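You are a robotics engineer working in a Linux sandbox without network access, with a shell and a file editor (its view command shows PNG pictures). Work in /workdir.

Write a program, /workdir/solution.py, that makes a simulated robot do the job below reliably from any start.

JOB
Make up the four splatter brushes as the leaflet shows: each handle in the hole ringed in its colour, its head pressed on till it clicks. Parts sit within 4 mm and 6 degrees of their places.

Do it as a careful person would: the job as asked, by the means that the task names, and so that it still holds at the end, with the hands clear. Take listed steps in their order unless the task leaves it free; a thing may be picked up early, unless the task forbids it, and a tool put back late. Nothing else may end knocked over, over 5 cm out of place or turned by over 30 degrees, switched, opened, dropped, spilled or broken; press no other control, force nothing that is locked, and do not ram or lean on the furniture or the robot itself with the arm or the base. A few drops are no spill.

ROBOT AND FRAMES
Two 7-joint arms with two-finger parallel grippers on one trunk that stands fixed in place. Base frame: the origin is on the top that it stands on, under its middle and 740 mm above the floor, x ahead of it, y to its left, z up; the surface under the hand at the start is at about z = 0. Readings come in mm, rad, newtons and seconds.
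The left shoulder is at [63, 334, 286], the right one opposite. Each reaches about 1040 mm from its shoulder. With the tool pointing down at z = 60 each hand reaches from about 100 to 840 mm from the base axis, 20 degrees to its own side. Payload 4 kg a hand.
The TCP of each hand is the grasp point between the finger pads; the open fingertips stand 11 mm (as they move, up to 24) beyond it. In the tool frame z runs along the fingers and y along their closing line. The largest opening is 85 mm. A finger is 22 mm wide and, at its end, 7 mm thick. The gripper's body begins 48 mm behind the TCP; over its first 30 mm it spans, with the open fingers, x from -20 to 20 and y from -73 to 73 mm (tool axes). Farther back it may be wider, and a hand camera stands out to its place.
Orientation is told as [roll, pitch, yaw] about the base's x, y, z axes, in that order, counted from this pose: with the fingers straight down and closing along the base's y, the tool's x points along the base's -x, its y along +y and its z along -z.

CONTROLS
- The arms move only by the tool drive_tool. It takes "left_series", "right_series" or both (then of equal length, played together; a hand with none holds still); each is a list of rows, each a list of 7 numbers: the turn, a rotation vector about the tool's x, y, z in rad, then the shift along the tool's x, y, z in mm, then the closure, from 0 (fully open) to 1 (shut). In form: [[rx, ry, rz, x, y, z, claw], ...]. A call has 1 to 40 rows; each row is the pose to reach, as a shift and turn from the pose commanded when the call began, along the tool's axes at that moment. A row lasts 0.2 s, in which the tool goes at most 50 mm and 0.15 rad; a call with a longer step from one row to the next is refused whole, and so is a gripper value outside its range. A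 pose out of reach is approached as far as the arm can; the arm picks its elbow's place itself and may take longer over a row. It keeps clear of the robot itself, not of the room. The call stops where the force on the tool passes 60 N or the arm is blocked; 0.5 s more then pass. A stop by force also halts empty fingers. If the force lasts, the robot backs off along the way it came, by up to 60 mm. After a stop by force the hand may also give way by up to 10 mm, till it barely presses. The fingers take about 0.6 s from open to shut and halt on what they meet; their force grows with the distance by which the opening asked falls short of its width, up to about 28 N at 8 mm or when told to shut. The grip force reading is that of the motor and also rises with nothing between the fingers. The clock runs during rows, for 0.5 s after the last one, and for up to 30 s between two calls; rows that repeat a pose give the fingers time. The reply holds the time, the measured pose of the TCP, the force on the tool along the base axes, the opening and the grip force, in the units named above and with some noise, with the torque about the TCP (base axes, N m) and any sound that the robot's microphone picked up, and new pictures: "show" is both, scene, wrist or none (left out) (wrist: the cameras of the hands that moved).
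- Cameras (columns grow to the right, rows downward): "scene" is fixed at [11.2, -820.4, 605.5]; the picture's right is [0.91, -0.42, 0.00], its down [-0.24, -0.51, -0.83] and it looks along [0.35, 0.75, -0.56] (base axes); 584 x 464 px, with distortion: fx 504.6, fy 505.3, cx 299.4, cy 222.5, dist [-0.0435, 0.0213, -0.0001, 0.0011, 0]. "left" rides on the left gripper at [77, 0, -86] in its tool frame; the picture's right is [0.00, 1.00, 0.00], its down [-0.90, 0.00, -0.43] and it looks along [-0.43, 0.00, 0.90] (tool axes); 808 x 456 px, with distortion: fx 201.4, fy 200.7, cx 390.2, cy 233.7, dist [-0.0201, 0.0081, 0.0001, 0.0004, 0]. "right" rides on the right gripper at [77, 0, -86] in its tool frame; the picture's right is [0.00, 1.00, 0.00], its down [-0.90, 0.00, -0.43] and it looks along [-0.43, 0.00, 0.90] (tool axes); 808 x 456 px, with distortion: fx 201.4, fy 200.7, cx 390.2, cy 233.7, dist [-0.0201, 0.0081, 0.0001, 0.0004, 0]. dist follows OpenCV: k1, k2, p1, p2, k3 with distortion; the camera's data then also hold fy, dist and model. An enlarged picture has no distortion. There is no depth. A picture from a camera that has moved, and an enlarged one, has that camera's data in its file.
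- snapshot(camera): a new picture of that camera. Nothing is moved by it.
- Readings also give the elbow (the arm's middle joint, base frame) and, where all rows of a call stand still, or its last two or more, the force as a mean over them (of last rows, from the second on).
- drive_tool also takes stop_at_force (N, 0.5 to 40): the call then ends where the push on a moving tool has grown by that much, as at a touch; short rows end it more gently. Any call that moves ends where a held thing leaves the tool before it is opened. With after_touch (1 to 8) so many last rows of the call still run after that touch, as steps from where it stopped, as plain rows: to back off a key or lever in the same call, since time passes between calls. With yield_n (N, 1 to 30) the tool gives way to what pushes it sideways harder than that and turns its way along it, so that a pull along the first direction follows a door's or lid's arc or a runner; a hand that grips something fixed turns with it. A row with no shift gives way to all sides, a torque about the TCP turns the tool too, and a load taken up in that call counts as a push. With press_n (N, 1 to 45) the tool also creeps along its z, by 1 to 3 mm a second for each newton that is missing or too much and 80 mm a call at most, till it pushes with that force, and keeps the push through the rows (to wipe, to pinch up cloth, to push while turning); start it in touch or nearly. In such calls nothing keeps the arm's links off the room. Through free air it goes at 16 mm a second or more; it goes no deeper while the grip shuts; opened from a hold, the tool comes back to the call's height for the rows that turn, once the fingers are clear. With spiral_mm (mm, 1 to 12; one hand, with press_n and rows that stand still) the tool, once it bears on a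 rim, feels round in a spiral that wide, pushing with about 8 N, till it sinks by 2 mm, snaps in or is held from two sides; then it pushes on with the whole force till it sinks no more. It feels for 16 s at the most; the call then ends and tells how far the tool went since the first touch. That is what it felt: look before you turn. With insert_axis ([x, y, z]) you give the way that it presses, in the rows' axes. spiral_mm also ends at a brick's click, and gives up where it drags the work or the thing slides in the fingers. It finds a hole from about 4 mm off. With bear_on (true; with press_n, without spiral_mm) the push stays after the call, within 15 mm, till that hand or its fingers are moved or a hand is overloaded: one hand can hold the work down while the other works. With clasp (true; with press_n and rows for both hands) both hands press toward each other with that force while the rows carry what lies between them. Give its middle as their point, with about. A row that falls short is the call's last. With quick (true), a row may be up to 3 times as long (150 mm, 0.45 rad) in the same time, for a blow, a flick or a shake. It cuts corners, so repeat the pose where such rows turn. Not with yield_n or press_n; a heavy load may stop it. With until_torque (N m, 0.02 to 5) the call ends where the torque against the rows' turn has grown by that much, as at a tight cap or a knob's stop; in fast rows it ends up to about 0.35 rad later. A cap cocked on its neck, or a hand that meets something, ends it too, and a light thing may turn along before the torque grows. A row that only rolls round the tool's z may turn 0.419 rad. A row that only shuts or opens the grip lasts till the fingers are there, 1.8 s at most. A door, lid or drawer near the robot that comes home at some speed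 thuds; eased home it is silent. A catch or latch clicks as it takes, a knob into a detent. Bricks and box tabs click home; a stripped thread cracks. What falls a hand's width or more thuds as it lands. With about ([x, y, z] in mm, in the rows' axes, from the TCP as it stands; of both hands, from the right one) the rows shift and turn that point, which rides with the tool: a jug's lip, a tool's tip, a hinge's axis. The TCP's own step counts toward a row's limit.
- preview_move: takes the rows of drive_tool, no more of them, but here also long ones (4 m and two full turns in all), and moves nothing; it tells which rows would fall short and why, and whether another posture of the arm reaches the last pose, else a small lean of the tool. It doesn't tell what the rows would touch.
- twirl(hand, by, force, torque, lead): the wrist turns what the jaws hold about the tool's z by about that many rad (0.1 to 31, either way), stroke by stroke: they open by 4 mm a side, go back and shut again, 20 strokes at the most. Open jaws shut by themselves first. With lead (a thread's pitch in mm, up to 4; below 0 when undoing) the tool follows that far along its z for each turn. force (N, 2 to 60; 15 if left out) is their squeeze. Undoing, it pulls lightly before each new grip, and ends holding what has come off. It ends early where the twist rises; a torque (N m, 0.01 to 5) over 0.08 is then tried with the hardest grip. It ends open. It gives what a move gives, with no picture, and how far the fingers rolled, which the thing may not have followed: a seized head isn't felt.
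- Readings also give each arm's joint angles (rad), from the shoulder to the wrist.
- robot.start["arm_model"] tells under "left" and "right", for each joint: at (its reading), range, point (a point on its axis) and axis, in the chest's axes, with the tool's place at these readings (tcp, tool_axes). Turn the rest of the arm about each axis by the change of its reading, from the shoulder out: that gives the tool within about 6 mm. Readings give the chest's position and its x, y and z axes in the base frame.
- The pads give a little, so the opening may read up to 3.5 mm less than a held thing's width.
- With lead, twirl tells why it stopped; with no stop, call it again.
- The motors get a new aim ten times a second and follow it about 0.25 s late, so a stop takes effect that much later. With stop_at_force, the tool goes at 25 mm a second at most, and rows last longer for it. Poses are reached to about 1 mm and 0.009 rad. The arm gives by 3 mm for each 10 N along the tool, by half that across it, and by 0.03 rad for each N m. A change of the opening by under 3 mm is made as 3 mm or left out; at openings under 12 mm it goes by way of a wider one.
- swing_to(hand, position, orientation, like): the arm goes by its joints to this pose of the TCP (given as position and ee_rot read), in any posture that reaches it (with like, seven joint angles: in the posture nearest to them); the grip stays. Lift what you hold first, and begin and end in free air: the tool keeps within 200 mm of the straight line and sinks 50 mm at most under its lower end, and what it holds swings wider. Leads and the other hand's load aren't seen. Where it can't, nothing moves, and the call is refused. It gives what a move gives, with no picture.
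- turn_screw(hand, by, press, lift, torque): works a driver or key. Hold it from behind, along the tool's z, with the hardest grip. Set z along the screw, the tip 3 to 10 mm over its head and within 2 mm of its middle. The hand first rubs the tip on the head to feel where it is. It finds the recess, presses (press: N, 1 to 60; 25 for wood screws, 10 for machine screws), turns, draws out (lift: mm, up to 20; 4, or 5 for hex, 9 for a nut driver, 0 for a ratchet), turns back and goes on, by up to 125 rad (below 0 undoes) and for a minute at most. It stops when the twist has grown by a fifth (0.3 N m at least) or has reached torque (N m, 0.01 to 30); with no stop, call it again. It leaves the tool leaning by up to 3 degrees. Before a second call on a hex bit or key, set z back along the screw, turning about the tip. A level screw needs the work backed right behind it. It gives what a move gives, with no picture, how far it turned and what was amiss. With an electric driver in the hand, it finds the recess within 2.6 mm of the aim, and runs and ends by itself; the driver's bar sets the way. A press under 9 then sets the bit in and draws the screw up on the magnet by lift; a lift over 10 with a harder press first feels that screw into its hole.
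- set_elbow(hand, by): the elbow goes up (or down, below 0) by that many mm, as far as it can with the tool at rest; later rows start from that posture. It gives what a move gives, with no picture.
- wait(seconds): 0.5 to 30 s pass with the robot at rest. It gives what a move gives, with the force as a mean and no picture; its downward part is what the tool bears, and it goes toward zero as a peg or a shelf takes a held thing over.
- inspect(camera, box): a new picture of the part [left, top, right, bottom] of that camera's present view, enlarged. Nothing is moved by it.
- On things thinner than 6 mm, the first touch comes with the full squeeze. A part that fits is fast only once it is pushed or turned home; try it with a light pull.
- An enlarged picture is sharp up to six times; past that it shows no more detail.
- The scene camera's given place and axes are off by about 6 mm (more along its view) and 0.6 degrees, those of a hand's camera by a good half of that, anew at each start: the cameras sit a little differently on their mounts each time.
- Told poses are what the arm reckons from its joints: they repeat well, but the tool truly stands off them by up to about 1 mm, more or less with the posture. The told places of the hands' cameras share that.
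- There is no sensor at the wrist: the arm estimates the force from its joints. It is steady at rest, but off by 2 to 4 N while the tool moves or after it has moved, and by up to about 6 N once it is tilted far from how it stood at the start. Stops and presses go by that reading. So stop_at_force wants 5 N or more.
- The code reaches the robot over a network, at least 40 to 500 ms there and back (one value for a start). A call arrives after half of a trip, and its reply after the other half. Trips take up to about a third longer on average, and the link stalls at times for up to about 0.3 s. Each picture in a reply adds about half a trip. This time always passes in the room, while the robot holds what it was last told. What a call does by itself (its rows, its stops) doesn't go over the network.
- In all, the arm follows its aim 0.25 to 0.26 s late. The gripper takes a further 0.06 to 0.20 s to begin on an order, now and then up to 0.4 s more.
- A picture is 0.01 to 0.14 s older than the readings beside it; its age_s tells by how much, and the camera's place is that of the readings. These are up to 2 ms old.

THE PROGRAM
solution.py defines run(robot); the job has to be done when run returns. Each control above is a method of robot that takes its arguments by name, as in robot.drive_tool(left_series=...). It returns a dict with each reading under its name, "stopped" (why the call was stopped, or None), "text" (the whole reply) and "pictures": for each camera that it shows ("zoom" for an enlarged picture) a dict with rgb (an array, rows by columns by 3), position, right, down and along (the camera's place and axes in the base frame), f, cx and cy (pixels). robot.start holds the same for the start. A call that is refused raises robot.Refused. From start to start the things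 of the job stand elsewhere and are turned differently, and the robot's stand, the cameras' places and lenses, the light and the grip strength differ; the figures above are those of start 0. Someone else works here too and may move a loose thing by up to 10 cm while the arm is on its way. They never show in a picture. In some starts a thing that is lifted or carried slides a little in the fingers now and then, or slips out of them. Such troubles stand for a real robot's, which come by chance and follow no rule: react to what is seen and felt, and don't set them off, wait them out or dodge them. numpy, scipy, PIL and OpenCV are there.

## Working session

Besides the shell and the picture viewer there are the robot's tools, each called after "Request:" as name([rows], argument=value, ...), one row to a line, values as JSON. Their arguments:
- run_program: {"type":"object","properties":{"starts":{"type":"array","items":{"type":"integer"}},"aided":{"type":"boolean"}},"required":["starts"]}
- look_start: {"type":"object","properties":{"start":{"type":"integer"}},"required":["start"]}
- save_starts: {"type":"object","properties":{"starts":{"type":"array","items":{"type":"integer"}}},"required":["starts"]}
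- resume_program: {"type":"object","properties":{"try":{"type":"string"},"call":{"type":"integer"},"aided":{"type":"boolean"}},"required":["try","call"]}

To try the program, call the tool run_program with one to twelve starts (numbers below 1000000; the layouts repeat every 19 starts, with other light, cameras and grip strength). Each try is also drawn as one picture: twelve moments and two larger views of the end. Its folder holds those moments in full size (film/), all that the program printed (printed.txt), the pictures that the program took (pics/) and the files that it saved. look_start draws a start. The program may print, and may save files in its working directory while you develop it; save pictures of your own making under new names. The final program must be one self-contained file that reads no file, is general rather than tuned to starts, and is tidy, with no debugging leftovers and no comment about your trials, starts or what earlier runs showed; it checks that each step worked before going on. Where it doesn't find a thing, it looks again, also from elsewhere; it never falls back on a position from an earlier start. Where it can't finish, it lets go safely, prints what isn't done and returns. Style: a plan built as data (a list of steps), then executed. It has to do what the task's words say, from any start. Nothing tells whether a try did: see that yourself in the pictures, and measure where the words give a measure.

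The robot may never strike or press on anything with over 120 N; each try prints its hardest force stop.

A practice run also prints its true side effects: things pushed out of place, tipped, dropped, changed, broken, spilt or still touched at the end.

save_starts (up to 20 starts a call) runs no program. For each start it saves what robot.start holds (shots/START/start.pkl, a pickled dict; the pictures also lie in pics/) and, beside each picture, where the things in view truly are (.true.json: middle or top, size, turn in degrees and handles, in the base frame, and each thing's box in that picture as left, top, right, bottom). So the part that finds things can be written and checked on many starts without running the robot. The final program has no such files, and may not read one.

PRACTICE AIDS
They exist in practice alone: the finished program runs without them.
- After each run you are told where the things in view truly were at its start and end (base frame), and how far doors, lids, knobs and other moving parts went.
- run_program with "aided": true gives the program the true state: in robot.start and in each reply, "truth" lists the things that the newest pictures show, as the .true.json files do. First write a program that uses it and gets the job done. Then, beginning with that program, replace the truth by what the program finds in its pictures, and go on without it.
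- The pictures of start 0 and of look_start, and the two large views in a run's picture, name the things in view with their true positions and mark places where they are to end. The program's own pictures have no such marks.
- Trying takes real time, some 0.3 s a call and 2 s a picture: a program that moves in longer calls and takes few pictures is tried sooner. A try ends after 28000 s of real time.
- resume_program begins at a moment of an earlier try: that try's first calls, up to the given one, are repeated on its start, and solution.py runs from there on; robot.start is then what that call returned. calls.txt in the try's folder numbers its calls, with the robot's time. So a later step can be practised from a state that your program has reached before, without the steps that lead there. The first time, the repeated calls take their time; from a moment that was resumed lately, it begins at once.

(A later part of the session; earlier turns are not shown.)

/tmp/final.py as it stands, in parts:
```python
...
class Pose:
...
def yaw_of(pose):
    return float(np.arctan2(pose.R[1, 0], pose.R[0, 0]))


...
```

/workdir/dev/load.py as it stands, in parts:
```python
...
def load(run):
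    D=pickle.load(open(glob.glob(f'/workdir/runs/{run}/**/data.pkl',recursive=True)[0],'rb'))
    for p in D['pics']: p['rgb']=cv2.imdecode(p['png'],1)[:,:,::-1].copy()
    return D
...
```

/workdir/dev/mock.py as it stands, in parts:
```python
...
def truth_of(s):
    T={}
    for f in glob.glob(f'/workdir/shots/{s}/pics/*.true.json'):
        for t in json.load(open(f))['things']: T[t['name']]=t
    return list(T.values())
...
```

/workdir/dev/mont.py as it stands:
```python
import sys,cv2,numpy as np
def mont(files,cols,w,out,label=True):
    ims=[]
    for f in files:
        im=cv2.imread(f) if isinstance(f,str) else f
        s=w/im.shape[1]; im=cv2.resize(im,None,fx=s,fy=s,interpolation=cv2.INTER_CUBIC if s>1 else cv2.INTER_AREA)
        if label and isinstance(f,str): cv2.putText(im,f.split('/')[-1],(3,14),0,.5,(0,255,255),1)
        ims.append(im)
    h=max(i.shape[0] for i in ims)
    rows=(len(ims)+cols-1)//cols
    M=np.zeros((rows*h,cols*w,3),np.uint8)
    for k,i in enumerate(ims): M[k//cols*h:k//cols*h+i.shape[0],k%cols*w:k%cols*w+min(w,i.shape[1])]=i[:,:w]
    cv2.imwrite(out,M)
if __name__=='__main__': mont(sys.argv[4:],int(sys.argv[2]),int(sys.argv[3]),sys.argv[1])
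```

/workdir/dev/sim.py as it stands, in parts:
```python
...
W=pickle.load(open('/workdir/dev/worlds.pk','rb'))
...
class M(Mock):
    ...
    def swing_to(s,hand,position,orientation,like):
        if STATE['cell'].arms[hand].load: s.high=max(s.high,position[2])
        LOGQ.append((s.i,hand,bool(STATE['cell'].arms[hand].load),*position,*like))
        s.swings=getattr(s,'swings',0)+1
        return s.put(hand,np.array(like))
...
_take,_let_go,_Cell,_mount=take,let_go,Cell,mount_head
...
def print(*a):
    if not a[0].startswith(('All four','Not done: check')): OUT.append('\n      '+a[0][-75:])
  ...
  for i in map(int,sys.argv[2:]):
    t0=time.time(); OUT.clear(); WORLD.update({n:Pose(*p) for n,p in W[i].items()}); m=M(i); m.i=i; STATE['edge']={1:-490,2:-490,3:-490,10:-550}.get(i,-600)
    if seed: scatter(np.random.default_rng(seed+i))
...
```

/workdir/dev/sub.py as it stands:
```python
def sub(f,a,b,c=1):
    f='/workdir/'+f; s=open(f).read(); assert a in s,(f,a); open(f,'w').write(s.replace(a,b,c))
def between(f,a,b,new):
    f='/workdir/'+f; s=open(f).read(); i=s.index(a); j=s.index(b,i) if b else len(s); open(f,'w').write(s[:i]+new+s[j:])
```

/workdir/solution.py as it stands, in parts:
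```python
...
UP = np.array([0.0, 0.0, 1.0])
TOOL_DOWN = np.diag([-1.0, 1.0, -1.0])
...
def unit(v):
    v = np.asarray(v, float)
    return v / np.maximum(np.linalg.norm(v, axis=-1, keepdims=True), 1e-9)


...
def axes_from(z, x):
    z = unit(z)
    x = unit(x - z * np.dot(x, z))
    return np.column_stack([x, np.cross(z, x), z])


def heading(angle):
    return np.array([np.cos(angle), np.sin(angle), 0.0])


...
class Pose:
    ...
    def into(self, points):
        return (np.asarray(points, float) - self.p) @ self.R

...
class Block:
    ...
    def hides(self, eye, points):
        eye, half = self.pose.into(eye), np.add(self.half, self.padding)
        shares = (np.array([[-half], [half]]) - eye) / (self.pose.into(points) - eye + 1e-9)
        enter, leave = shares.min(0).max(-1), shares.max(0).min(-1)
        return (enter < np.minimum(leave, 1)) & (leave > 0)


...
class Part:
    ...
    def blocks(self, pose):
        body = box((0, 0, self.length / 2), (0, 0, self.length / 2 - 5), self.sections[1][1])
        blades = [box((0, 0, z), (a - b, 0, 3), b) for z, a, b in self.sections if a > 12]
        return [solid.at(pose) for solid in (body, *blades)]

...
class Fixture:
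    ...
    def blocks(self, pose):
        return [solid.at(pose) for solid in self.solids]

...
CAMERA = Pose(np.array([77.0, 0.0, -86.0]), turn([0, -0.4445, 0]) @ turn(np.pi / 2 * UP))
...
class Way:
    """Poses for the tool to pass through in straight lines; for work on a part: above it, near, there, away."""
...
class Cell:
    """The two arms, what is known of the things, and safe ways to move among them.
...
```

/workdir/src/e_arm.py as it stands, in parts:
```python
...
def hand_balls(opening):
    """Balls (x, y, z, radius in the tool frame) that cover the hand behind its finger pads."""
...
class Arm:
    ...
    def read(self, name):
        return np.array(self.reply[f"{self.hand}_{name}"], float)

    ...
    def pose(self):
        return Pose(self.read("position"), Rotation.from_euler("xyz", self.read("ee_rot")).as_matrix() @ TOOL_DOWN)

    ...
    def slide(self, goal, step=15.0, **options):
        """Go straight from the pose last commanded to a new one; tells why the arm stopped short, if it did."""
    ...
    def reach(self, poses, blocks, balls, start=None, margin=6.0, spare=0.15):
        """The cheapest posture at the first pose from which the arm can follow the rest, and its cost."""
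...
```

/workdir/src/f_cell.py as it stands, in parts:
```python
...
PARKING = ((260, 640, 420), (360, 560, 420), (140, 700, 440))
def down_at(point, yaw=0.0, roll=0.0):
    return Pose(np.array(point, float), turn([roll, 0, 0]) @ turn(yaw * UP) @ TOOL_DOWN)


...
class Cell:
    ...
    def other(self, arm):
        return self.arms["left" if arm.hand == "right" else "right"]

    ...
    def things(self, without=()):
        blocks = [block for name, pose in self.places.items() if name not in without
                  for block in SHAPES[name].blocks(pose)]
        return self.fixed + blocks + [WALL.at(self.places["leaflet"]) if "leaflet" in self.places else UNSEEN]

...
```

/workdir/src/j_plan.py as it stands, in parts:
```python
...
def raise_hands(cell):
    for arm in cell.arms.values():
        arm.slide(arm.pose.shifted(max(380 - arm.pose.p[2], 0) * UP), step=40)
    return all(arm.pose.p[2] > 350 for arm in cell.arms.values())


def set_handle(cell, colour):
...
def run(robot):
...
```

```bash
cd /workdir && python - <<'E'
import pickle,glob,numpy as np
for k in sorted(int(f.split('/')[1]) for f in glob.glob('shots/*/start.pkl')):
    s=pickle.load(open(f'shots/{k}/start.pkl','rb'))
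    print(k,k%19,s['left_position'],np.round(s['left_ee_rot'],1),s['right_position'],np.round(s['right_ee_rot'],1),s['chest position'], list(s['pictures']))
E
grep -n "" runs/037_start7[0-5]/calls.txt | grep -E ":[0-3]:" | cut -c1-260 | head -12; ls runs | tail -45 | tr '\n' ' '
```

```text
0 0 [459.5, -2.2, 367.0] [-0.  0.  0.] [445.5, -441.7, 292.4] [-0.  0. -0.] [-0.1, -0.0, 285.8] ['scene', 'right', 'left']
1 1 [484.5, 396.9, 366.1] [0. 0. 0.] [374.8, -31.3, 344.1] [0. 0. 0.] [-0.0, 0.1, 285.9] ['scene', 'right', 'left']
2 2 [427.3, 336.7, 261.2] [ 0. -0.  0.] [371.3, -61.3, 324.2] [ 0.  0. -0.] [0.0, 0.1, 285.7] ['scene', 'right', 'left']
3 3 [406.2, 361.5, 277.7] [ 0. -0. -0.] [374.0, -39.8, 333.7] [0. 0. 0.] [-0.0, 0.1, 285.8] ['scene', 'right', 'left']
4 4 [481.5, 251.6, 306.4] [0. 0. 0.] [368.7, -74.0, 365.8] [0. 0. 0.] [0.1, -0.1, 285.8] ['scene', 'right', 'left']
5 5 [429.5, 164.0, 309.9] [0. 0. 0.] [428.9, -165.4, 285.9] [0. 0. 0.] [-0.0, 0.2, 285.9] ['scene', 'right', 'left']
6 6 [435.2, 148.0, 267.7] [0. 0. 0.] [481.1, -252.8, 329.0] [ 0. -0.  0.] [-0.1, 0.1, 285.8] ['scene', 'right', 'left']
7 7 [432.6, 156.4, 358.9] [ 0. -0.  0.] [402.8, -221.6, 360.7] [ 0. -0.  0.] [0.0, 0.1, 285.8] ['scene', 'right', 'left']
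8 8 [437.1, 142.1, 281.0] [0. 0. 0.] [400.9, -225.2, 367.1] [0. 0. 0.] [-0.1, -0.1, 285.8] ['scene', 'right', 'left']
9 9 [469.2, 273.6, 364.4] [0. 0. 0.] [502.6, -206.4, 277.2] [0. 0. 0.] [0.1, -0.0, 285.8] ['scene', 'right', 'left']
10 10 [449.8, 374.7, 306.8] [ 0. -0.  0.] [452.4, -78.4, 344.6] [0. 0. 0.] [-0.2, 0.1, 285.7] ['scene', 'right', 'left']
11 11 [456.1, 60.7, 366.9] [-0.  0.  0.] [438.1, -322.2, 291.0] [ 0. -0. -0.] [0.0, -0.2, 285.7] ['scene', 'right', 'left']
12 12 [522.3, 286.9, 293.4] [ 0. -0.  0.] [437.0, -143.3, 272.5] [0. 0. 0.] [0.1, -0.2, 285.8] ['scene', 'right', 'left']
13 13 [540.9, -52.3, 291.7] [0. 0. 0.] [498.5, -445.8, 347.6] [ 0. -0.  0.] [-0.2, -0.0, 285.8] ['scene', 'right', 'left']
14 14 [433.7, 152.5, 293.9] [0. 0. 0.] [496.3, -219.0, 271.0] [0. 0. 0.] [-0.0, 0.1, 285.7] ['scene', 'right', 'left']
15 15 [421.6, 184.3, 322.1] [0. 0. 0.] [439.1, -137.5, 300.0] [ 0. -0. -0.] [0.0, 0.1, 285.9] ['scene', 'right', 'left']
16 16 [360.3, 108.0, 354.0] [0. 0. 0.] [379.3, -258.9, 346.9] [0. 0. 0.] [-0.0, 0.0, 285.8] ['scene', 'right', 'left']
17 17 [448.8, 98.9, 279.8] [0. 0. 0.] [363.3, -282.4, 348.9] [ 0. -0. -0.] [-0.1, -0.0, 285.8] ['scene', 'right', 'left']
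18 18 [442.4, 125.5, 333.7] [0. 0. 0.] [469.1, -274.5, 260.9] [ 0. -0.  0.] [0.1, 0.0, 285.7] ['scene', 'right', 'left']
19 0 [459.3, 19.1, 366.8] [0. 0. 0.] [360.1, -286.4, 345.8] [ 0. -0.  0.] [0.1, 0.0, 286.0] ['scene', 'right', 'left']
29 10 [466.1, 352.8, 268.2] [0. 0. 0.] [365.0, -88.9, 345.7] [-0.  0.  0.] [0.1, -0.0, 285.9] ['scene', 'right', 'left']
38 0 [459.1, 27.7, 367.0] [0. 0. 0.] [360.0, -285.7, 356.2] [0. 0. 0.] [-0.1, -0.0, 285.7] ['scene', 'right', 'left']
48 10 [452.7, 301.4, 309.2] [0. 0. 0.] [371.5, -58.8, 301.6] [ 0. -0.  0.] [-0.2, 0.0, 285.9] ['scene', 'right', 'left']
runs/037_start70/calls.txt:1:1 0.8 s drive_tool
runs/037_start70/calls.txt:2:2 2.0 s drive_tool
runs/037_start70/calls.txt:3:3 4.5 s swing_to
runs/037_start71/calls.txt:1:1 1.2 s drive_tool
runs/037_start71/calls.txt:2:2 1.9 s drive_tool
runs/037_start71/calls.txt:3:3 5.1 s swing_to
runs/037_start72/calls.txt:1:1 1.1 s drive_tool
runs/037_start72/calls.txt:2:2 2.3 s drive_tool
runs/037_start72/calls.txt:3:3 5.7 s swing_to
runs/037_start73/calls.txt:1:1 1.2 s drive_tool
runs/037_start73/calls.txt:2:2 2.3 s drive_tool
runs/037_start73/calls.txt:3:3 5.6 s swing_to
016_start17 016_start18 017_start4 018_start4 019_start4 020_start4 021_start4 022_start4 023_start4 024_start4 025_start4 026_start4 027_start4 028_start0 029_start0 030_start0 030_start1 030_start2 030_start3 031_start2 032_start2 033_start2 034_start1 034_start10 034_start12 034_start2 034_start7 034_start9 035_start9 036_start58 036_start62 036_start63 036_start65 036_start68 036_start9 037_start65 037_start70 037_start71 037_start72 037_start73 037_start74 037_start75 038_start76 038_start80 038_start91 
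```

```bash
cd /workdir && python - <<'E'
exec(open('/workdir/dev/sub.py').read())
between('src/j_plan.py','def raise_hands(','def set_handle(','''def raise_hands(cell):
    """Take both hands up and in, clear of whatever is on the table."""
    for arm in cell.arms.values():
        x, y, z = arm.pose.p
        arm.slide(Pose(np.array([min(x, 430), y, max(z, 380)]), arm.pose.R), step=40)
    return all(arm.pose.p[2] > 330 for arm in cell.arms.values())


''')
E
cat dev/mock.py; sed -n 1,20p dev/sim.py
```

```text
from common import *
import json
exec(open('/workdir/dev/dbg.py').read())
def truth_of(s):
    T={}
    for f in glob.glob(f'/workdir/shots/{s}/pics/*.true.json'):
        for t in json.load(open(f))['things']: T[t['name']]=t
    return list(T.values())
class Mock:
    class Refused(Exception): pass
    def __init__(s,n):
        s.start=pickle.load(open(f'/workdir/shots/{n}/start.pkl','rb')); s.start['truth']=truth_of(n); s.r=dict(s.start); s.ch={h:Chain(s.start,h) for h in('left','right')}; s.dist=0; s.n=0
    def put(s,h,q):
        s.dist+=np.abs(q-s.r[h+'_joint angles']).max(); s.n+=1
        p,R,_,_=s.ch[h].forward(q); s.r=dict(s.r); s.r[h+'_position']=p[0]; s.r[h+'_ee_rot']=Rotation.from_matrix(R[0]@TOOL_DOWN).as_euler('xyz'); s.r[h+'_joint angles']=q; return s.r
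    def swing_to(s,hand,position,orientation,like): return s.put(hand,np.array(like))
    def drive_tool(s,**k):
        for h in ('left','right'):
            if h+'_series' in k:
                q=np.array(s.r[h+'_joint angles'])[None]; p,R,_,_=s.ch[h].forward(q); P=Pose(p[0],R[0])
                for row in k[h+'_series']: q,ok=s.ch[h].solve(P@Pose(np.array(row[3:6]),turn(row[:3])),q)
                if not ok[0]: print('   (short)')
                s.put(h,q[0])
        return s.r
    def inspect(s,camera,box): return {'pictures':{'zoom':dict(rgb=np.zeros((8,8,3)),f=1,cx=0,cy=0)}}
"""Whole plan on kinematics alone, with perfect sight. usage: sim.py seedbase starts..."""
exec(open("/workdir/dev/mock.py").read())
exec("".join(open(f).read() for f in sorted(glob.glob("/workdir/src/*.py"))))
H={}
for k in (0,1): H.update(pickle.load(open(f'/workdir/dev/heads{k}.pk','rb')))
import os
if not os.path.exists('/workdir/dev/worlds.pk'):
    W={}
    for i in range(19):
        T=pickle.load(open(glob.glob(f'/workdir/runs/{RUNS2[i]}/**/data.pkl',recursive=True)[0],'rb'))['truth']
        W[i]={n:true_pose(n,t) for n,t in T.items() if n in SHAPES}
        for n in HEADS: W[i][n]=Pose(*H[RUNS2[i],n][:2])
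        W[i]={n:(p.p,p.R) for n,p in W[i].items()}
    pickle.dump(W,open('/workdir/dev/worlds.pk','wb'))
W=pickle.load(open('/workdir/dev/worlds.pk','rb'))
LOGQ=[]; ROUTES=[]; OUT=[]; WORLD={}; STATE={}
def note(tag,name,values,pose):
    if tag=='pregrasp': OUT.append("%s%s%.0f/%.1f"%(name[:3],'L' if values[1]>0 else 'R',values[3],values[2]))
def spy(r): return r
class M(Mock):
```

Request:
save_starts(starts=[100,101,102,103,104,105,106,107,108,109,110,111,112,113,114,115,116,117,118])

```text
shots/100: start.pkl, pics/000_scene.true.json, pics/000_right.true.json, pics/000_left.true.json
shots/101: start.pkl, pics/000_scene.true.json, pics/000_right.true.json, pics/000_left.true.json
shots/102: start.pkl, pics/000_scene.true.json, pics/000_right.true.json, pics/000_left.true.json
shots/103: start.pkl, pics/000_scene.true.json, pics/000_right.true.json, pics/000_left.true.json
shots/104: start.pkl, pics/000_scene.true.json, pics/000_right.true.json, pics/000_left.true.json
shots/105: start.pkl, pics/000_scene.true.json, pics/000_right.true.json, pics/000_left.true.json
shots/106: start.pkl, pics/000_scene.true.json, pics/000_right.true.json, pics/000_left.true.json
shots/107: start.pkl, pics/000_scene.true.json, pics/000_right.true.json, pics/000_left.true.json
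shots/108: start.pkl, pics/000_scene.true.json, pics/000_right.true.json, pics/000_left.true.json
shots/109: start.pkl, pics/000_scene.true.json, pics/000_right.true.json, pics/000_left.true.json
shots/110: start.pkl, pics/000_scene.true.json, pics/000_right.true.json, pics/000_left.true.json
shots/111: start.pkl, pics/000_scene.true.json, pics/000_right.true.json, pics/000_left.true.json
shots/112: start.pkl, pics/000_scene.true.json, pics/000_right.true.json, pics/000_left.true.json
shots/113: start.pkl, pics/000_scene.true.json, pics/000_right.true.json, pics/000_left.true.json
shots/114: start.pkl, pics/000_scene.true.json, pics/000_right.true.json, pics/000_left.true.json
shots/115: start.pkl, pics/000_scene.true.json, pics/000_right.true.json, pics/000_left.true.json
shots/116: start.pkl, pics/000_scene.true.json, pics/000_right.true.json, pics/000_left.true.json
shots/117: start.pkl, pics/000_scene.true.json, pics/000_right.true.json, pics/000_left.true.json
shots/118: start.pkl, pics/000_scene.true.json, pics/000_right.true.json, pics/000_left.true.json
```

```bash
cd /workdir/dev && python - <<'E'
exec(open("/workdir/dev/mock.py").read())
for k in range(100,119):
    a={t['name']:t for t in truth_of(k)}; b={t['name']:t for t in truth_of(k%19)}
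    s=pickle.load(open(f'/workdir/shots/{k}/start.pkl','rb'))
    d=max(np.abs(np.subtract(a[n]['centre'],b[n]['centre'])).max() for n in a if n in b and 'centre' in a[n])
    print(k,k%19,round(d),set(a)^set(b),s['left_position'],s['right_position'])
E
sed -i 's/WORLD.update({n:Pose(\*p) for n,p in W\[i\].items()}); m=M(i); m.i=i;/WORLD.update({n:Pose(*p) for n,p in W[i%19].items()}); m=M(i); i%=19; m.i=i;/' sim.py
export OMP_NUM_THREADS=1 OPENBLAS_NUM_THREADS=1
(timeout 560 python sim.py 0 100 101 102 103 104 105 106 107 108 109 > /tmp/s0.txt 2>&1 &  timeout 560 python sim.py 0 110 111 112 113 114 115 116 117 118 > /tmp/s1.txt 2>&1; wait); cat /tmp/s0.txt /tmp/s1.txt | sed 's#L45/0.4##g; s#R0/0.0##g' | cut -c1-60,200-
```

```text
100 5 0 set() [407.1, 213.8, 273.4] [440.2, -132.9, 336.9]
101 6 0 set() [421.0, 185.3, 337.4] [418.6, -190.7, 366.3]
102 7 0 set() [426.1, 171.8, 313.1] [474.8, -265.6, 314.2]
103 8 0 set() [429.5, 163.8, 307.3] [469.2, -274.6, 292.3]
104 9 0 set() [452.5, 301.7, 287.9] [440.9, -131.2, 309.0]
105 10 0 set() [503.8, 372.4, 315.4] [375.0, -32.1, 277.3]
106 11 0 set() [456.8, 54.5, 367.0] [443.7, -313.8, 332.7]
107 12 1 set() [424.6, 177.7, 317.0] [421.9, -183.1, 360.9]
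108 13 0 set() [458.2, -36.1, 366.6] [416.7, -468.4, 301.0]
109 14 0 set() [501.5, 209.7, 259.0] [474.6, -265.3, 332.9]
110 15 0 set() [462.0, 286.4, 290.0] [437.1, -143.4, 291.3]
111 16 1 set() [436.6, 142.6, 341.4] [478.5, -257.6, 294.5]
112 17 1 set() [367.2, 81.9, 331.6] [461.6, -286.7, 334.0]
113 18 0 set() [368.4, 77.6, 331.0] [409.0, -210.6, 350.3]
114 0 0 set() [541.9, 40.2, 302.2] [440.8, -319.0, 312.4]
115 1 0 set() [411.4, 473.1, 285.0] [376.6, -8.3, 301.9]
116 2 1 set() [428.8, 334.7, 352.0] [374.9, -29.0, 298.0]
117 3 1 set() [365.8, 279.8, 353.4] [375.4, -29.0, 316.2]
118 4 0 set() [398.4, 230.7, 355.1] [443.0, -123.7, 292.9]
 5 red bluL52/0.7 bla yelL52/0.7 flaR45/1.3^ fla steR60/0.0^
 6 red bluL52/0.7 bla yelL52/0.7 flaR60/0.4^ fla steL60/2.5^
 7 redL52/0.7 bluL45/0.6 blaL52/0.7 yel flaR110/9.6_ flaR65/
 8 red blu blaL60/1.3 yelL45/0.6 flaR60/0.0^ fla steR60/0.0^
 9 red blu blaL45/1.7 yelL38/1.8 flaR110/8.2_ flaL60/2.5^ fl
10 redL52/0.7 blu bla yel flaR60/0.6^ fla steR70/11.3_ steR6
11 red blu bla yelL60/1.3 flaR55/0.4^ fla steL60/2.5^ ste fa
12 redL45/1.2 bluR52/3.2 bla yelL38/3.1 flaR90/6.5_ flaR65/0
13 red bluL52/1.0 blaL52/0.7 yel flaR60/0.3^ fla steR60/5.0^
14 redL52/0.7 blu bla yel flaR90/6.5_ flaR60/0.0^ fla steR60
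15 redL45/0.5 blu blaL52/0.7 yel flaR90/6.5_ flaR65/0.6^ fla
16 red bluL52/0.7 bla yel flaR60/0.3^ fla steL55/3.3^ ste fa
17 redL52/0.7 blu blaL52/0.7 yelL52/0.7 flaR60/0.0^ fla steR
18 redL52/0.7 blu blaL52/0.7 yel flaR60/0.8^ fla steR45/4.0^
 0 red bluL52/0.7 bla yelL45/0.5 flaR60/0.4^ fla steL60/5.3^
 1 redL60/3.9 bluR52/6.6 blaL60/1.8 yelR38/5.6 flaR60/0.0^ f
 2 (short) red bluL52/2.0 bla yel flaR60/0.8^ fla steR90/6.5
 3 red blu blaL52/0.7 yel flaR60/4.8^ fla 
      to press the flat head onto the red handle: the right 
      to press the flat head onto the red handle: the right 
      to press the flat head onto the red handle: the right 
      e trying to check the flat brush once more: the right 
 4 (short) redL52/0.7 blu blaL52/0.7 yel flaR60/0.8^ fla ste
```

```bash
cd /workdir/dev && tail -8 /tmp/s1.txt | cut -c1-250; grep -n "USUAL_RANGE" ../src/e_arm.py
```

```text
 1 redL60/3.9 bluR52/6.6 blaL60/1.8 yelR38/5.6 flaR60/0.0^ flaR0/0.0 steR125/8.3_ steR60/0.0^ steR0/0.0 fanR125/8.6_ fanR60/0.0^ fanR0/0.0 rouR60/0.8^ rouR0/0.0 | sw258 hi261 28s
 2 (short) redL45/0.4 bluL52/2.0 blaL45/0.4 yelL45/0.4 flaR60/0.8^ flaR0/0.0 steR90/6.5_ steR60/0.0^ steR0/0.0 fanL60/3.3^ fanR0/0.0 rouR40/4.1^ rouR0/0.0 | sw207 hi287 18s
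 3 redL45/0.4 bluL45/0.4 blaL52/0.7 yelL45/0.4 flaR60/4.8^ flaR0/0.0 
      to press the flat head onto the red handle: the right hand cannot get there 
      to press the flat head onto the red handle: the right hand cannot get there 
      to press the flat head onto the red handle: the right hand cannot get there steL65/3.1^ steR0/0.0 fanR60/0.0^ fanR0/0.0 rouR60/0.0^ rouR0/0.0 
      e trying to check the flat brush once more: the right hand cannot get there | sw227 hi261 15s
 4 (short) redL52/0.7 bluL45/0.4 blaL52/0.7 yelL45/0.4 flaR60/0.8^ flaR0/0.0 steR60/0.0^ steR0/0.0 fanR60/0.8^ fanR0/0.0 rouR65/0.6^ rouR0/0.0 | sw186 hi261 14s
9:USUAL_RANGE = (np.array([-2.5, -0.3, -2.3, -np.pi, -np.pi, 0.13, -np.pi]), np.array([2.5, np.pi, 2.3] + 4 * [np.pi]))
47:        self.home, (self.low, self.high) = np.array(model["at"]), np.clip(np.array(model["range"]).T, *USUAL_RANGE)
```

```bash
cd /workdir/dev && cat > t36.py <<'E'
import sys; sys.argv=['x']; __name__='x'
exec(open('/workdir/dev/sim.py').read())
import traceback
_go=_Cell.go
def go(self,arm,ways,margin=6.0,**o):
    try: return _go(self,arm,ways,margin,**o)
    except OutOfReach:
        builtins.print([f.name for f in traceback.extract_stack()][-6:],arm.hand,arm.load,len(ways),ways[0].poses[0].p,arm.pose.p,arm.posture,self.other(arm).pose.p,self.other(arm).posture); raise
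_Cell.go=go
i=117; WORLD.update({n:Pose(*p) for n,p in W[i%19].items()}); m=M(i); i%=19; m.i=i; STATE['edge']=-490
run(m); builtins.print(' '.join(OUT))
E
python t36.py
```

```text
['locate', 'examine', 'handy', 'use', 'park', 'go'] right None 3 [ 260. -640.  420.] [374.79 142.93 241.4 ] [ 0.77  0.71 -0.45  1.1   0.29  1.39 -0.54] [260. 640. 420.] [ 0.06  0.4   1.62  1.38 -0.4   1.76 -2.65]
['locate', 'examine', 'handy', 'use', 'park', 'go'] right None 3 [ 260. -640.  420.] [ 400. -380.  380.] [ 1.1   0.22  1.56  1.58 -0.22  1.56 -2.68] [260. 640. 420.] [ 0.06  0.4   1.62  1.38 -0.4   1.76 -2.65]
['locate', 'examine', 'handy', 'use', 'park', 'go'] right None 3 [ 260. -640.  420.] [310. 200. 360.] [ 1.15  0.72  0.06  0.63 -0.04  1.79  2.03] [260. 640. 420.] [ 0.06  0.4   1.62  1.38 -0.4   1.76 -2.65]
['locate', 'examine', 'handy', 'use', 'park', 'go'] right None 3 [ 260. -640.  420.] [229.28  37.13 229.5 ] [ 0.35  0.62 -1.26  1.73  0.62  1.26  2.1 ] [260. 640. 420.] [-1.92  0.48 -1.55  1.33  0.49  1.78  2.62]
redL45/0.4 bluL45/0.4 blaL52/0.7 yelL45/0.4 flaR60/4.8^ flaR0/0.0 
      to press the flat head onto the red handle: the right hand cannot get there 
      to press the flat head onto the red handle: the right hand cannot get there 
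      to press the flat head onto the red handle: the right hand cannot get there steL65/3.1^ steR0/0.0 fanR60/0.0^ fanR0/0.0 rouR60/0.0^ rouR0/0.0 
      e trying to check the flat brush once more: the right hand cannot get there
```

```bash
cd /workdir/dev && cat > t37.py <<'E'
import sys; sys.argv=['x']; __name__='x'
exec(open('/workdir/dev/sim.py').read())
P=builtins.print
for i in [*range(20),29,38,48,*range(100,119)]:
    m=M(i); cell=_Cell(m); cell.places={n:Pose(*p) for n,p in W[i%19].items()}
    out=[]
    for arm in cell.arms.values():
        for spot in PARKING:
            goal=down_at(np.array(spot)*[1,arm.side,1],arm.side*1.0)
            q,c=arm.reach([goal],cell.things(),hand_balls(85))
            out.append('%4.1f'%c)
    P(i,i%19,np.round(m.start['pictures']['scene']['position']),np.round(cell.places['leaflet'].p[:2]),round(yaw_of(cell.places['leaflet']),2),*out)
E
python t37.py
```

```text
0 0 [  11. -820.  606.] [556. -31.] -0.05  4.7  3.2  4.4  2.9  4.6  2.5
1 1 [ -91.  -62. 1009.] [453.  10.] 0.03  3.1  4.1  2.4  4.9  3.1  4.2
2 2 [ 36. 276. 984.] [537.  86.] 0.02  2.9  2.0  4.6  4.7  3.0  4.2
3 3 [ 52. -12. 986.] [559.  28.] 0.03  3.0  5.4  3.2  4.8  3.1  4.2
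4 4 [  15.  164. 1018.] [544.  25.] 0.02  3.6  1.9  4.0  4.6  2.7  4.1
5 5 [  -3. -165. 1025.] [ 479. -106.] 0.03  3.7  2.2  4.2  3.9  2.1  4.2
6 6 [  29.  -54. 1013.] [ 520. -107.] 0.17  3.9  2.4  4.3  3.0  1.8  4.2
7 7 [  16.   53. 1006.] [531. -82.] 0.03  3.8  2.0  4.0  3.1  1.7  4.2
8 8 [-18. -74. 978.] [ 476. -172.] 0.03  4.0  2.3  4.3  2.9  1.8  4.2
9 9 [ -89. -275. 1289.] [442. -59.] 0.0  3.0  1.6  4.2  3.4  2.1  4.3
10 10 [ 87. -52. 991.] [546.  60.] 0.05  2.7  5.1  2.8  4.3  2.5  4.1
11 11 [ -61. -111.  975.] [ 493. -105.] -0.03  4.5  2.8  4.2  2.8  2.1  4.7
12 12 [   8. -192.  978.] [496. -93.] 0.05  3.1  1.9  4.3  4.0  2.2  4.3
13 13 [  10.  108. 1014.] [468. -69.] 0.02  5.1  3.6  4.7  2.3  4.6  2.4
14 14 [  42.  206. 1002.] [ 544. -130.] -0.09  4.0  2.3  4.2  3.4  2.0  4.3
15 15 [ 106.   38. 1017.] [522. -57.] 0.05  4.1  2.3  4.1  4.0  2.3  4.2
16 16 [  57.   54. 1022.] [541. -88.] -0.02  4.5  2.6  4.2  6.2  5.6  5.5
17 17 [ -66. -150. 1005.] [ 517. -107.] -0.03  4.1  2.6  4.3  6.2  5.4  5.4
18 18 [  61.  156. 1030.] [549.  40.] 0.07  4.0  2.4  4.1  3.2  2.4  4.7
19 0 [  52.  -77. 1014.] [556. -31.] -0.05  4.7  3.2  4.2  6.2  5.4  5.4
29 10 [ 132. -599.  675.] [546.  60.] 0.05  2.9  5.0  3.1  5.0  2.8  inf
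38 0 [  97.  -92. 1027.] [556. -31.] -0.05  4.5  2.9  4.3  6.2  5.4  5.4
48 10 [128. 220. 992.] [546.  60.] 0.05  2.8  1.9  4.4  4.8  3.0  4.3
100 5 [-191.  335.  851.] [ 479. -106.] 0.03  4.2  2.3  4.2  3.9  2.1  4.1
101 6 [ 146. -665.  750.] [ 520. -107.] 0.17  4.1  2.2  4.1  inf  2.0  inf
102 7 [  35.   95. 1006.] [531. -82.] 0.03  3.4  2.0  4.2  3.0  2.0  4.5
103 8 [-174.  729.  972.] [ 476. -172.] 0.03  3.8  2.2  4.2  3.0  2.2  4.6
104 9 [  42.   96. 1004.] [442. -59.] 0.0  2.9  2.2  4.6  4.0  2.2  4.2
105 10 [  31. -724.  396.] [546.  60.] 0.05  2.9  4.4  2.5  4.9  3.2  4.6
106 11 [ -44. -236.  967.] [ 493. -105.] -0.03  4.4  2.7  4.2  2.7  1.9  4.4
107 12 [  96. -139. 1014.] [496. -93.] 0.05  3.9  2.1  4.1  3.7  1.8  4.0
108 13 [-130.  101. 1326.] [468. -69.] 0.02  4.9  3.6  4.4  2.8  4.7  2.5
109 14 [ -21. -173. 1376.] [ 544. -130.] -0.09  3.5  2.0  4.4  2.9  1.8  4.3
110 15 [-33. -60. 970.] [522. -57.] 0.05  3.0  2.0  4.5  4.0  2.3  4.2
111 16 [-48.  18. 990.] [541. -88.] -0.02  4.2  2.4  4.1  3.1  2.0  4.5
112 17 [ -31.  -85. 1020.] [ 517. -107.] -0.03  4.6  2.8  4.3  2.8  2.0  4.4
113 18 [  56. -840.  513.] [549.  40.] 0.07  4.5  2.7  4.2  3.1  1.8  4.3
114 0 [ 113.   91. 1004.] [556. -31.] -0.05  4.4  3.0  4.5  2.8  2.1  4.6
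115 1 [ -50.   13. 1048.] [453.  10.] 0.03  3.0  4.5  2.4  4.9  3.3  4.3
116 2 [  92.  218. 1011.] [537.  86.] 0.02  6.4  5.8  5.7  4.9  3.2  4.3
117 3 [ 171. -506.  750.] [559.  28.] 0.03  6.1  5.4  5.4  inf  6.8  inf
118 4 [  21.  -32. 1032.] [544.  25.] 0.02  6.0  5.6  5.6  4.0  2.2  4.3
```

```bash
cd /workdir && cat > dev/x3.py <<'E'

def run(robot):
    cell = Cell(robot); raise_hands(cell)
    cam = np.array(robot.start["pictures"]["scene"]["position"]); print("camera", cam)
    arm = cell.arms["right"]
    for p in ((520, -200, 520), (560, -420, 520)):
        p = np.array(p, float); z = unit(cam - p) * [1, 1, 0.2]
        for x in (UP, -UP, heading(1.0), heading(-2.0)):
            pose = Pose(p, axes_from(z, x))
            try:
                r = robot.swing_to(hand="right", position=p.tolist(), orientation=Rotation.from_matrix(pose.R @ TOOL_DOWN).as_euler("xyz").tolist())
            except robot.Refused as e:
                print("refused", e); continue
            pic = robot.snapshot(camera="right")["pictures"]["right"]
            d = cam - pic["position"]; c = np.array([pic["right"], pic["down"], pic["along"]]) @ d
            print("pixel", pic["f"] * c[:2] / c[2] + [pic["cx"], pic["cy"]], c[2], r["stopped"])
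            break
E
(cat src/*.py | grep -v '#dbg$'; cat dev/x3.py) > solution.py
```

```text
(no output)
```

Request:
run_program(starts=[117], aided=true)

```text
start 117: the program ran to its end; ended at 5 s after 10 calls; force stops 0; side effects: none; picture: runs/040_start117/film.png
truly, at the start (base frame, mm): brush stand middle [302.0, 89.0, 26.0], turned -144.0 degrees; red brush handle middle [446.0, 369.0, 25.0], turned -169.0 degrees; blue brush handle middle [344.0, 349.0, 25.0], turned -169.0 degrees; black brush handle middle [497.0, 378.0, 25.0], turned -169.0 degrees; yellow brush handle middle [395.0, 359.0, 25.0], turned -169.0 degrees; flat brush head middle [406.0, -64.0, 9.0], turned -81.0 degrees; stencil brush head middle [388.0, -130.0, 17.0], turned -135.0 degrees; fan brush head middle [458.0, -111.0, 15.0], turned -179.0 degrees; round brush head middle [283.0, -180.0, 10.0], turned -40.0 degrees; brush head board middle [385.0, -155.0, 9.0], turned -90.0 degrees; handle board middle [420.0, 363.0, 13.0], turned -79.0 degrees; brush leaflet middle [655.0, 30.0, 133.0], turned -88.0 degrees
truly, at the end (base frame, mm): brush stand middle [302.0, 89.0, 26.0], turned -144.0 degrees; red brush handle middle [446.0, 369.0, 25.0], turned -169.0 degrees; blue brush handle middle [344.0, 349.0, 25.0], turned -169.0 degrees; black brush handle middle [497.0, 378.0, 25.0], turned -169.0 degrees; yellow brush handle middle [395.0, 359.0, 25.0], turned -169.0 degrees; flat brush head middle [406.0, -64.0, 9.0], turned -81.0 degrees; stencil brush head middle [388.0, -130.0, 17.0], turned -135.0 degrees; fan brush head middle [458.0, -111.0, 15.0], turned -179.0 degrees; round brush head middle [283.0, -180.0, 10.0], turned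 -40.0 degrees; handle board middle [420.0, 363.0, 13.0], turned -79.0 degrees; brush head board middle [385.0, -155.0, 9.0], turned -90.0 degrees; brush leaflet middle [655.0, 30.0, 133.0], turned -88.0 degrees
camera [ 171.  -505.6  750.4]
refused it found no way there; nothing moved
refused it found no way there; nothing moved
refused it found no way there; nothing moved
refused it found no way there; nothing moved
refused it found no way there; nothing moved
refused it found no way there; nothing moved
refused it found no way there; nothing moved
refused it found no way there; nothing moved
```

```bash
cd /workdir && cat > dev/x3.py <<'E'

def run(robot):
    cell = Cell(robot); raise_hands(cell)
    cam = np.array(robot.start["pictures"]["scene"]["position"]); print("camera", cam)
    arm = cell.arms["left"]; rng = np.random.default_rng(1)
    cell.go(cell.arms["right"], [Way((down_at((420, -250, 380)),))])
    ways = []
    for _ in range(300):
        p = rng.uniform((350, 150, 480), (550, 350, 600)); z = unit(rng.normal(size=3) * 0.3 + [-0.2, -1, -0.3])
        pose = Pose(p, axes_from(z, rng.normal(size=3))); c = (pose @ CAMERA).into(cam)
        if c[2] > 0 and abs(c[0]) < 0.9 * c[2] and abs(c[1]) < 0.5 * c[2]: ways.append(Way((pose,)))
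    cell.go(arm, ways[:40])
    pic = robot.snapshot(camera="left")["pictures"]["left"]
    c = np.array([pic["right"], pic["down"], pic["along"]]) @ (cam - pic["position"])
    u = pic["f"] * c[:2] / c[2] + [pic["cx"], pic["cy"]]; print("pixel", u, c[2])
    im = np.array(pic["rgb"])[:, :, ::-1].astype("u1").copy(); cv2.circle(im, tuple(map(int, u)), 25, (0, 0, 255), 1); cv2.imwrite("marked.png", im)
E
(cat src/*.py | grep -v '#dbg$'; cat dev/x3.py) > solution.py
```

```text
(no output)
```

Request:
run_program(starts=[117], aided=true)

```text
start 117: the program ran to its end; ended at 17 s after 7 calls; force stops 0; side effects: none; picture: runs/041_start117/film.png
truly, at the start (base frame, mm): brush stand middle [302.0, 89.0, 26.0], turned -144.0 degrees; red brush handle middle [446.0, 369.0, 25.0], turned -169.0 degrees; blue brush handle middle [344.0, 349.0, 25.0], turned -169.0 degrees; black brush handle middle [497.0, 378.0, 25.0], turned -169.0 degrees; yellow brush handle middle [395.0, 359.0, 25.0], turned -169.0 degrees; flat brush head middle [406.0, -64.0, 9.0], turned -81.0 degrees; stencil brush head middle [388.0, -130.0, 17.0], turned -135.0 degrees; fan brush head middle [458.0, -111.0, 15.0], turned -179.0 degrees; round brush head middle [283.0, -180.0, 10.0], turned -40.0 degrees; brush head board middle [385.0, -155.0, 9.0], turned -90.0 degrees; handle board middle [420.0, 363.0, 13.0], turned -79.0 degrees; brush leaflet middle [655.0, 30.0, 133.0], turned -88.0 degrees
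truly, at the end (base frame, mm): brush stand middle [302.0, 89.0, 26.0], turned -144.0 degrees; red brush handle middle [446.0, 369.0, 25.0], turned -169.0 degrees; blue brush handle middle [344.0, 349.0, 25.0], turned -169.0 degrees; black brush handle middle [497.0, 378.0, 25.0], turned -169.0 degrees; yellow brush handle middle [395.0, 359.0, 25.0], turned -169.0 degrees; flat brush head middle [406.0, -64.0, 9.0], turned -81.0 degrees; stencil brush head middle [388.0, -130.0, 17.0], turned -135.0 degrees; fan brush head middle [458.0, -111.0, 15.0], turned -179.0 degrees; round brush head middle [283.0, -180.0, 10.0], turned -40.0 degrees; brush head board middle [385.0, -155.0, 9.0], turned -90.0 degrees
camera [ 171.  -505.6  750.4]
pixel [488.6582482  311.19955155] 786.8442600000002
```

```bash
cd /workdir && f=$(find runs/041_start117 -name marked.png) && python dev/mont.py view/a.png 2 900 $f shots/117/pics/000_scene.png
```

```text
(no output)
```

View /workdir/view/a.png

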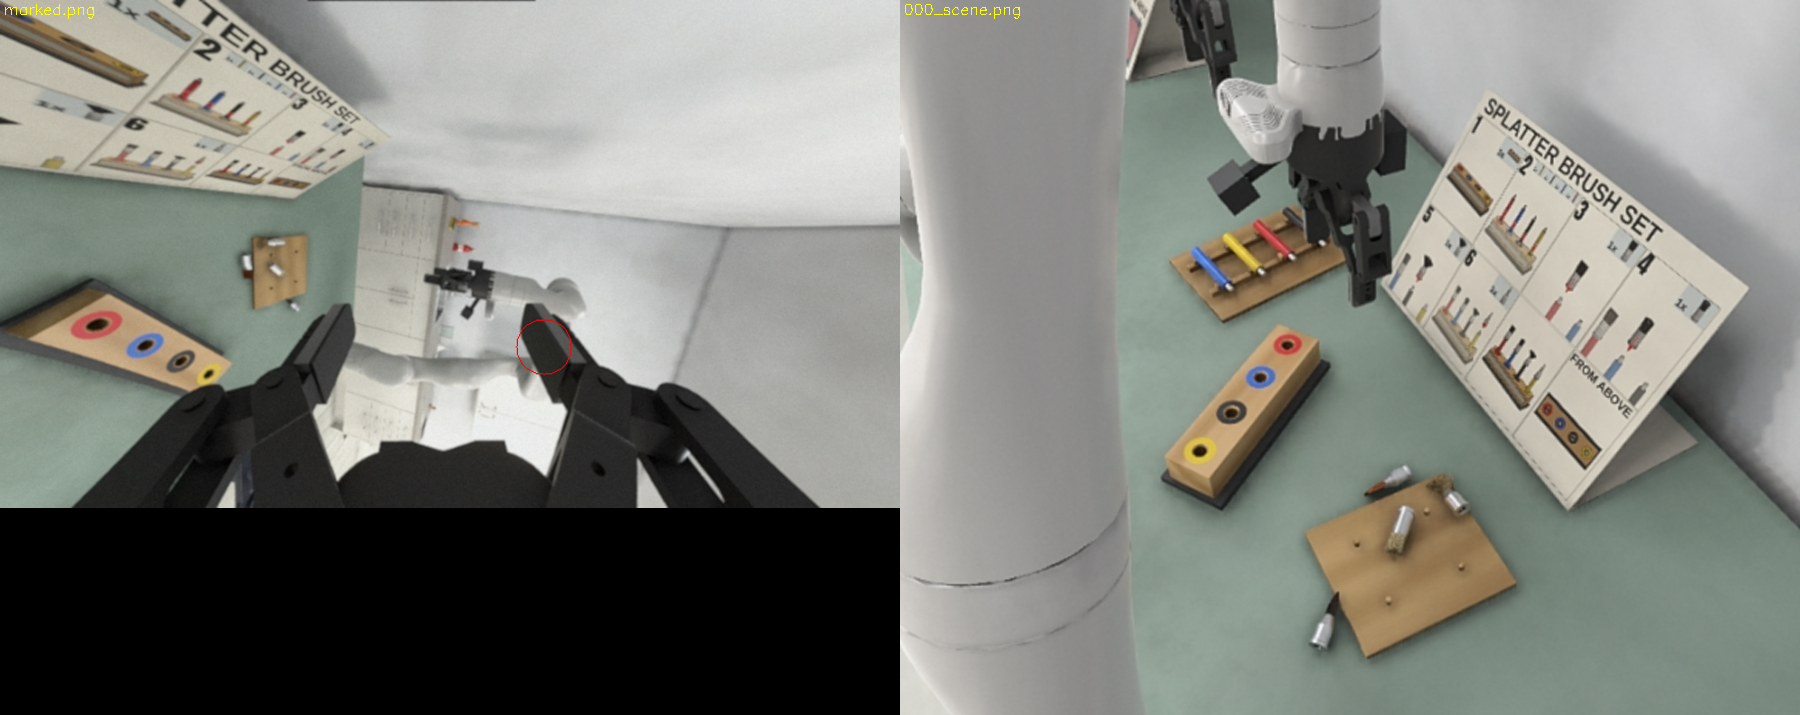

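```bash
cd /workdir && sed -i 's/abs(c\[1\]) < 0.5 \* c\[2\]/-0.7 * c[2] < c[1] < 0/; s/range(300)/range(1500)/; s/(420, -250, 380)/(400, -150, 330)/' dev/x3.py && (cat src/*.py | grep -v '#dbg$'; cat dev/x3.py) > solution.py
```

```text
(no output)
```

Request:
run_program(starts=[117], aided=true)

```text
start 117: the program ran to its end; ended at 18 s after 8 calls; force stops 0; side effects: none; picture: runs/042_start117/film.png
truly, at the start (base frame, mm): brush stand middle [302.0, 89.0, 26.0], turned -144.0 degrees; red brush handle middle [446.0, 369.0, 25.0], turned -169.0 degrees; blue brush handle middle [344.0, 349.0, 25.0], turned -169.0 degrees; black brush handle middle [497.0, 378.0, 25.0], turned -169.0 degrees; yellow brush handle middle [395.0, 359.0, 25.0], turned -169.0 degrees; flat brush head middle [406.0, -64.0, 9.0], turned -81.0 degrees; stencil brush head middle [388.0, -130.0, 17.0], turned -135.0 degrees; fan brush head middle [458.0, -111.0, 15.0], turned -179.0 degrees; round brush head middle [283.0, -180.0, 10.0], turned -40.0 degrees; brush head board middle [385.0, -155.0, 9.0], turned -90.0 degrees; handle board middle [420.0, 363.0, 13.0], turned -79.0 degrees; brush leaflet middle [655.0, 30.0, 133.0], turned -88.0 degrees
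truly, at the end (base frame, mm): brush stand middle [302.0, 89.0, 26.0], turned -144.0 degrees; red brush handle middle [446.0, 369.0, 25.0], turned -169.0 degrees; blue brush handle middle [344.0, 349.0, 25.0], turned -169.0 degrees; black brush handle middle [497.0, 378.0, 25.0], turned -169.0 degrees; yellow brush handle middle [395.0, 359.0, 25.0], turned -169.0 degrees; flat brush head middle [406.0, -64.0, 9.0], turned -81.0 degrees; stencil brush head middle [388.0, -130.0, 17.0], turned -135.0 degrees; fan brush head middle [458.0, -111.0, 15.0], turned -179.0 degrees; round brush head middle [283.0, -180.0, 10.0], turned -40.0 degrees; brush head board middle [385.0, -155.0, 9.0], turned -90.0 degrees; brush leaflet middle [655.0, 30.0, 133.0], turned -88.0 degrees
camera [ 171.  -505.6  750.4]
pixel [398.44570889 227.82741355] 868.4466499999999
```

```bash
cd /workdir && f=$(find runs/042_start117 -name marked.png) && python dev/mont.py view/a.png 1 1400 $f
```

```text
(no output)
```

View /workdir/view/a.png

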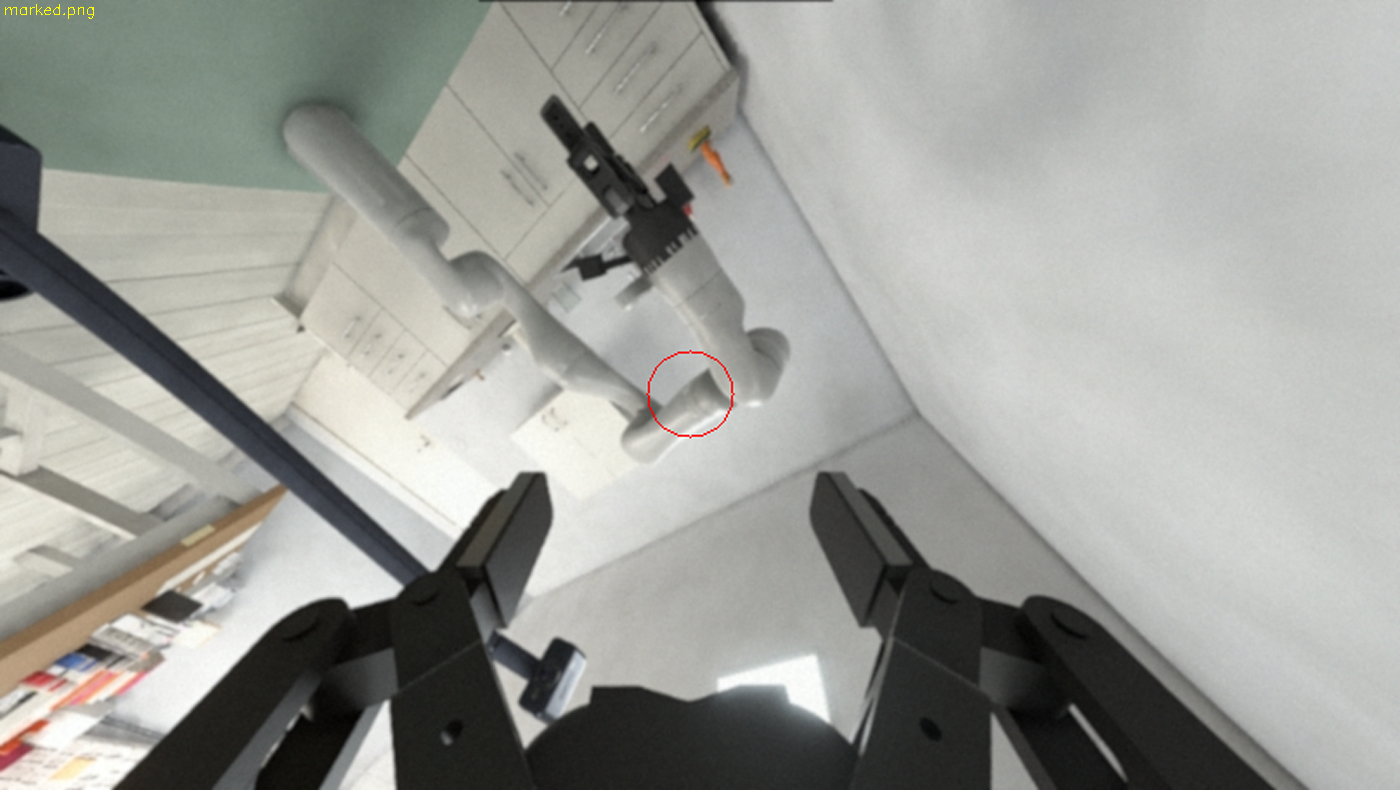

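```bash
cd /workdir && python - <<'E'
exec(open('/workdir/dev/sub.py').read())
sub('dev/x3.py','-0.7 * c[2] < c[1] < 0:','-0.7 * c[2] < c[1] < 0 and not any(b.hides((pose @ CAMERA).p, cam[None]).any() for b in cell.arms["right"].blocks()):')
sub('dev/x3.py','(400, -150, 330)','(560, -420, 300)')
sub('dev/x3.py','(350, 150, 480), (550, 350, 600)','(250, 0, 480), (550, 350, 800)')
E
(cat src/*.py | grep -v '#dbg$'; cat dev/x3.py) > solution.py
```

```text
(no output)
```

Request:
run_program(starts=[117], aided=true)

```text
start 117: the program ran to its end; ended at 29 s after 9 calls; force stops 0; side effects: none; picture: runs/043_start117/film.png
truly, at the start (base frame, mm): brush stand middle [302.0, 89.0, 26.0], turned -144.0 degrees; red brush handle middle [446.0, 369.0, 25.0], turned -169.0 degrees; blue brush handle middle [344.0, 349.0, 25.0], turned -169.0 degrees; black brush handle middle [497.0, 378.0, 25.0], turned -169.0 degrees; yellow brush handle middle [395.0, 359.0, 25.0], turned -169.0 degrees; flat brush head middle [406.0, -64.0, 9.0], turned -81.0 degrees; stencil brush head middle [388.0, -130.0, 17.0], turned -135.0 degrees; fan brush head middle [458.0, -111.0, 15.0], turned -179.0 degrees; round brush head middle [283.0, -180.0, 10.0], turned -40.0 degrees; brush head board middle [385.0, -155.0, 9.0], turned -90.0 degrees; handle board middle [420.0, 363.0, 13.0], turned -79.0 degrees; brush leaflet middle [655.0, 30.0, 133.0], turned -88.0 degrees
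truly, at the end (base frame, mm): brush stand middle [302.0, 89.0, 26.0], turned -144.0 degrees; flat brush head middle [406.0, -64.0, 9.0], turned -81.0 degrees; stencil brush head middle [388.0, -130.0, 17.0], turned -135.0 degrees; fan brush head middle [458.0, -111.0, 15.0], turned -179.0 degrees; round brush head middle [283.0, -180.0, 10.0], turned -40.0 degrees; brush head board middle [385.0, -155.0, 9.0], turned -90.0 degrees
camera [ 171.  -505.6  750.4]
pixel [538.4297008  215.80988965] 589.8912200000001
```

```bash
cd /workdir && f=$(find runs/043_start117 -name marked.png) && python dev/mont.py view/a.png 1 1200 $f
```

```text
(no output)
```

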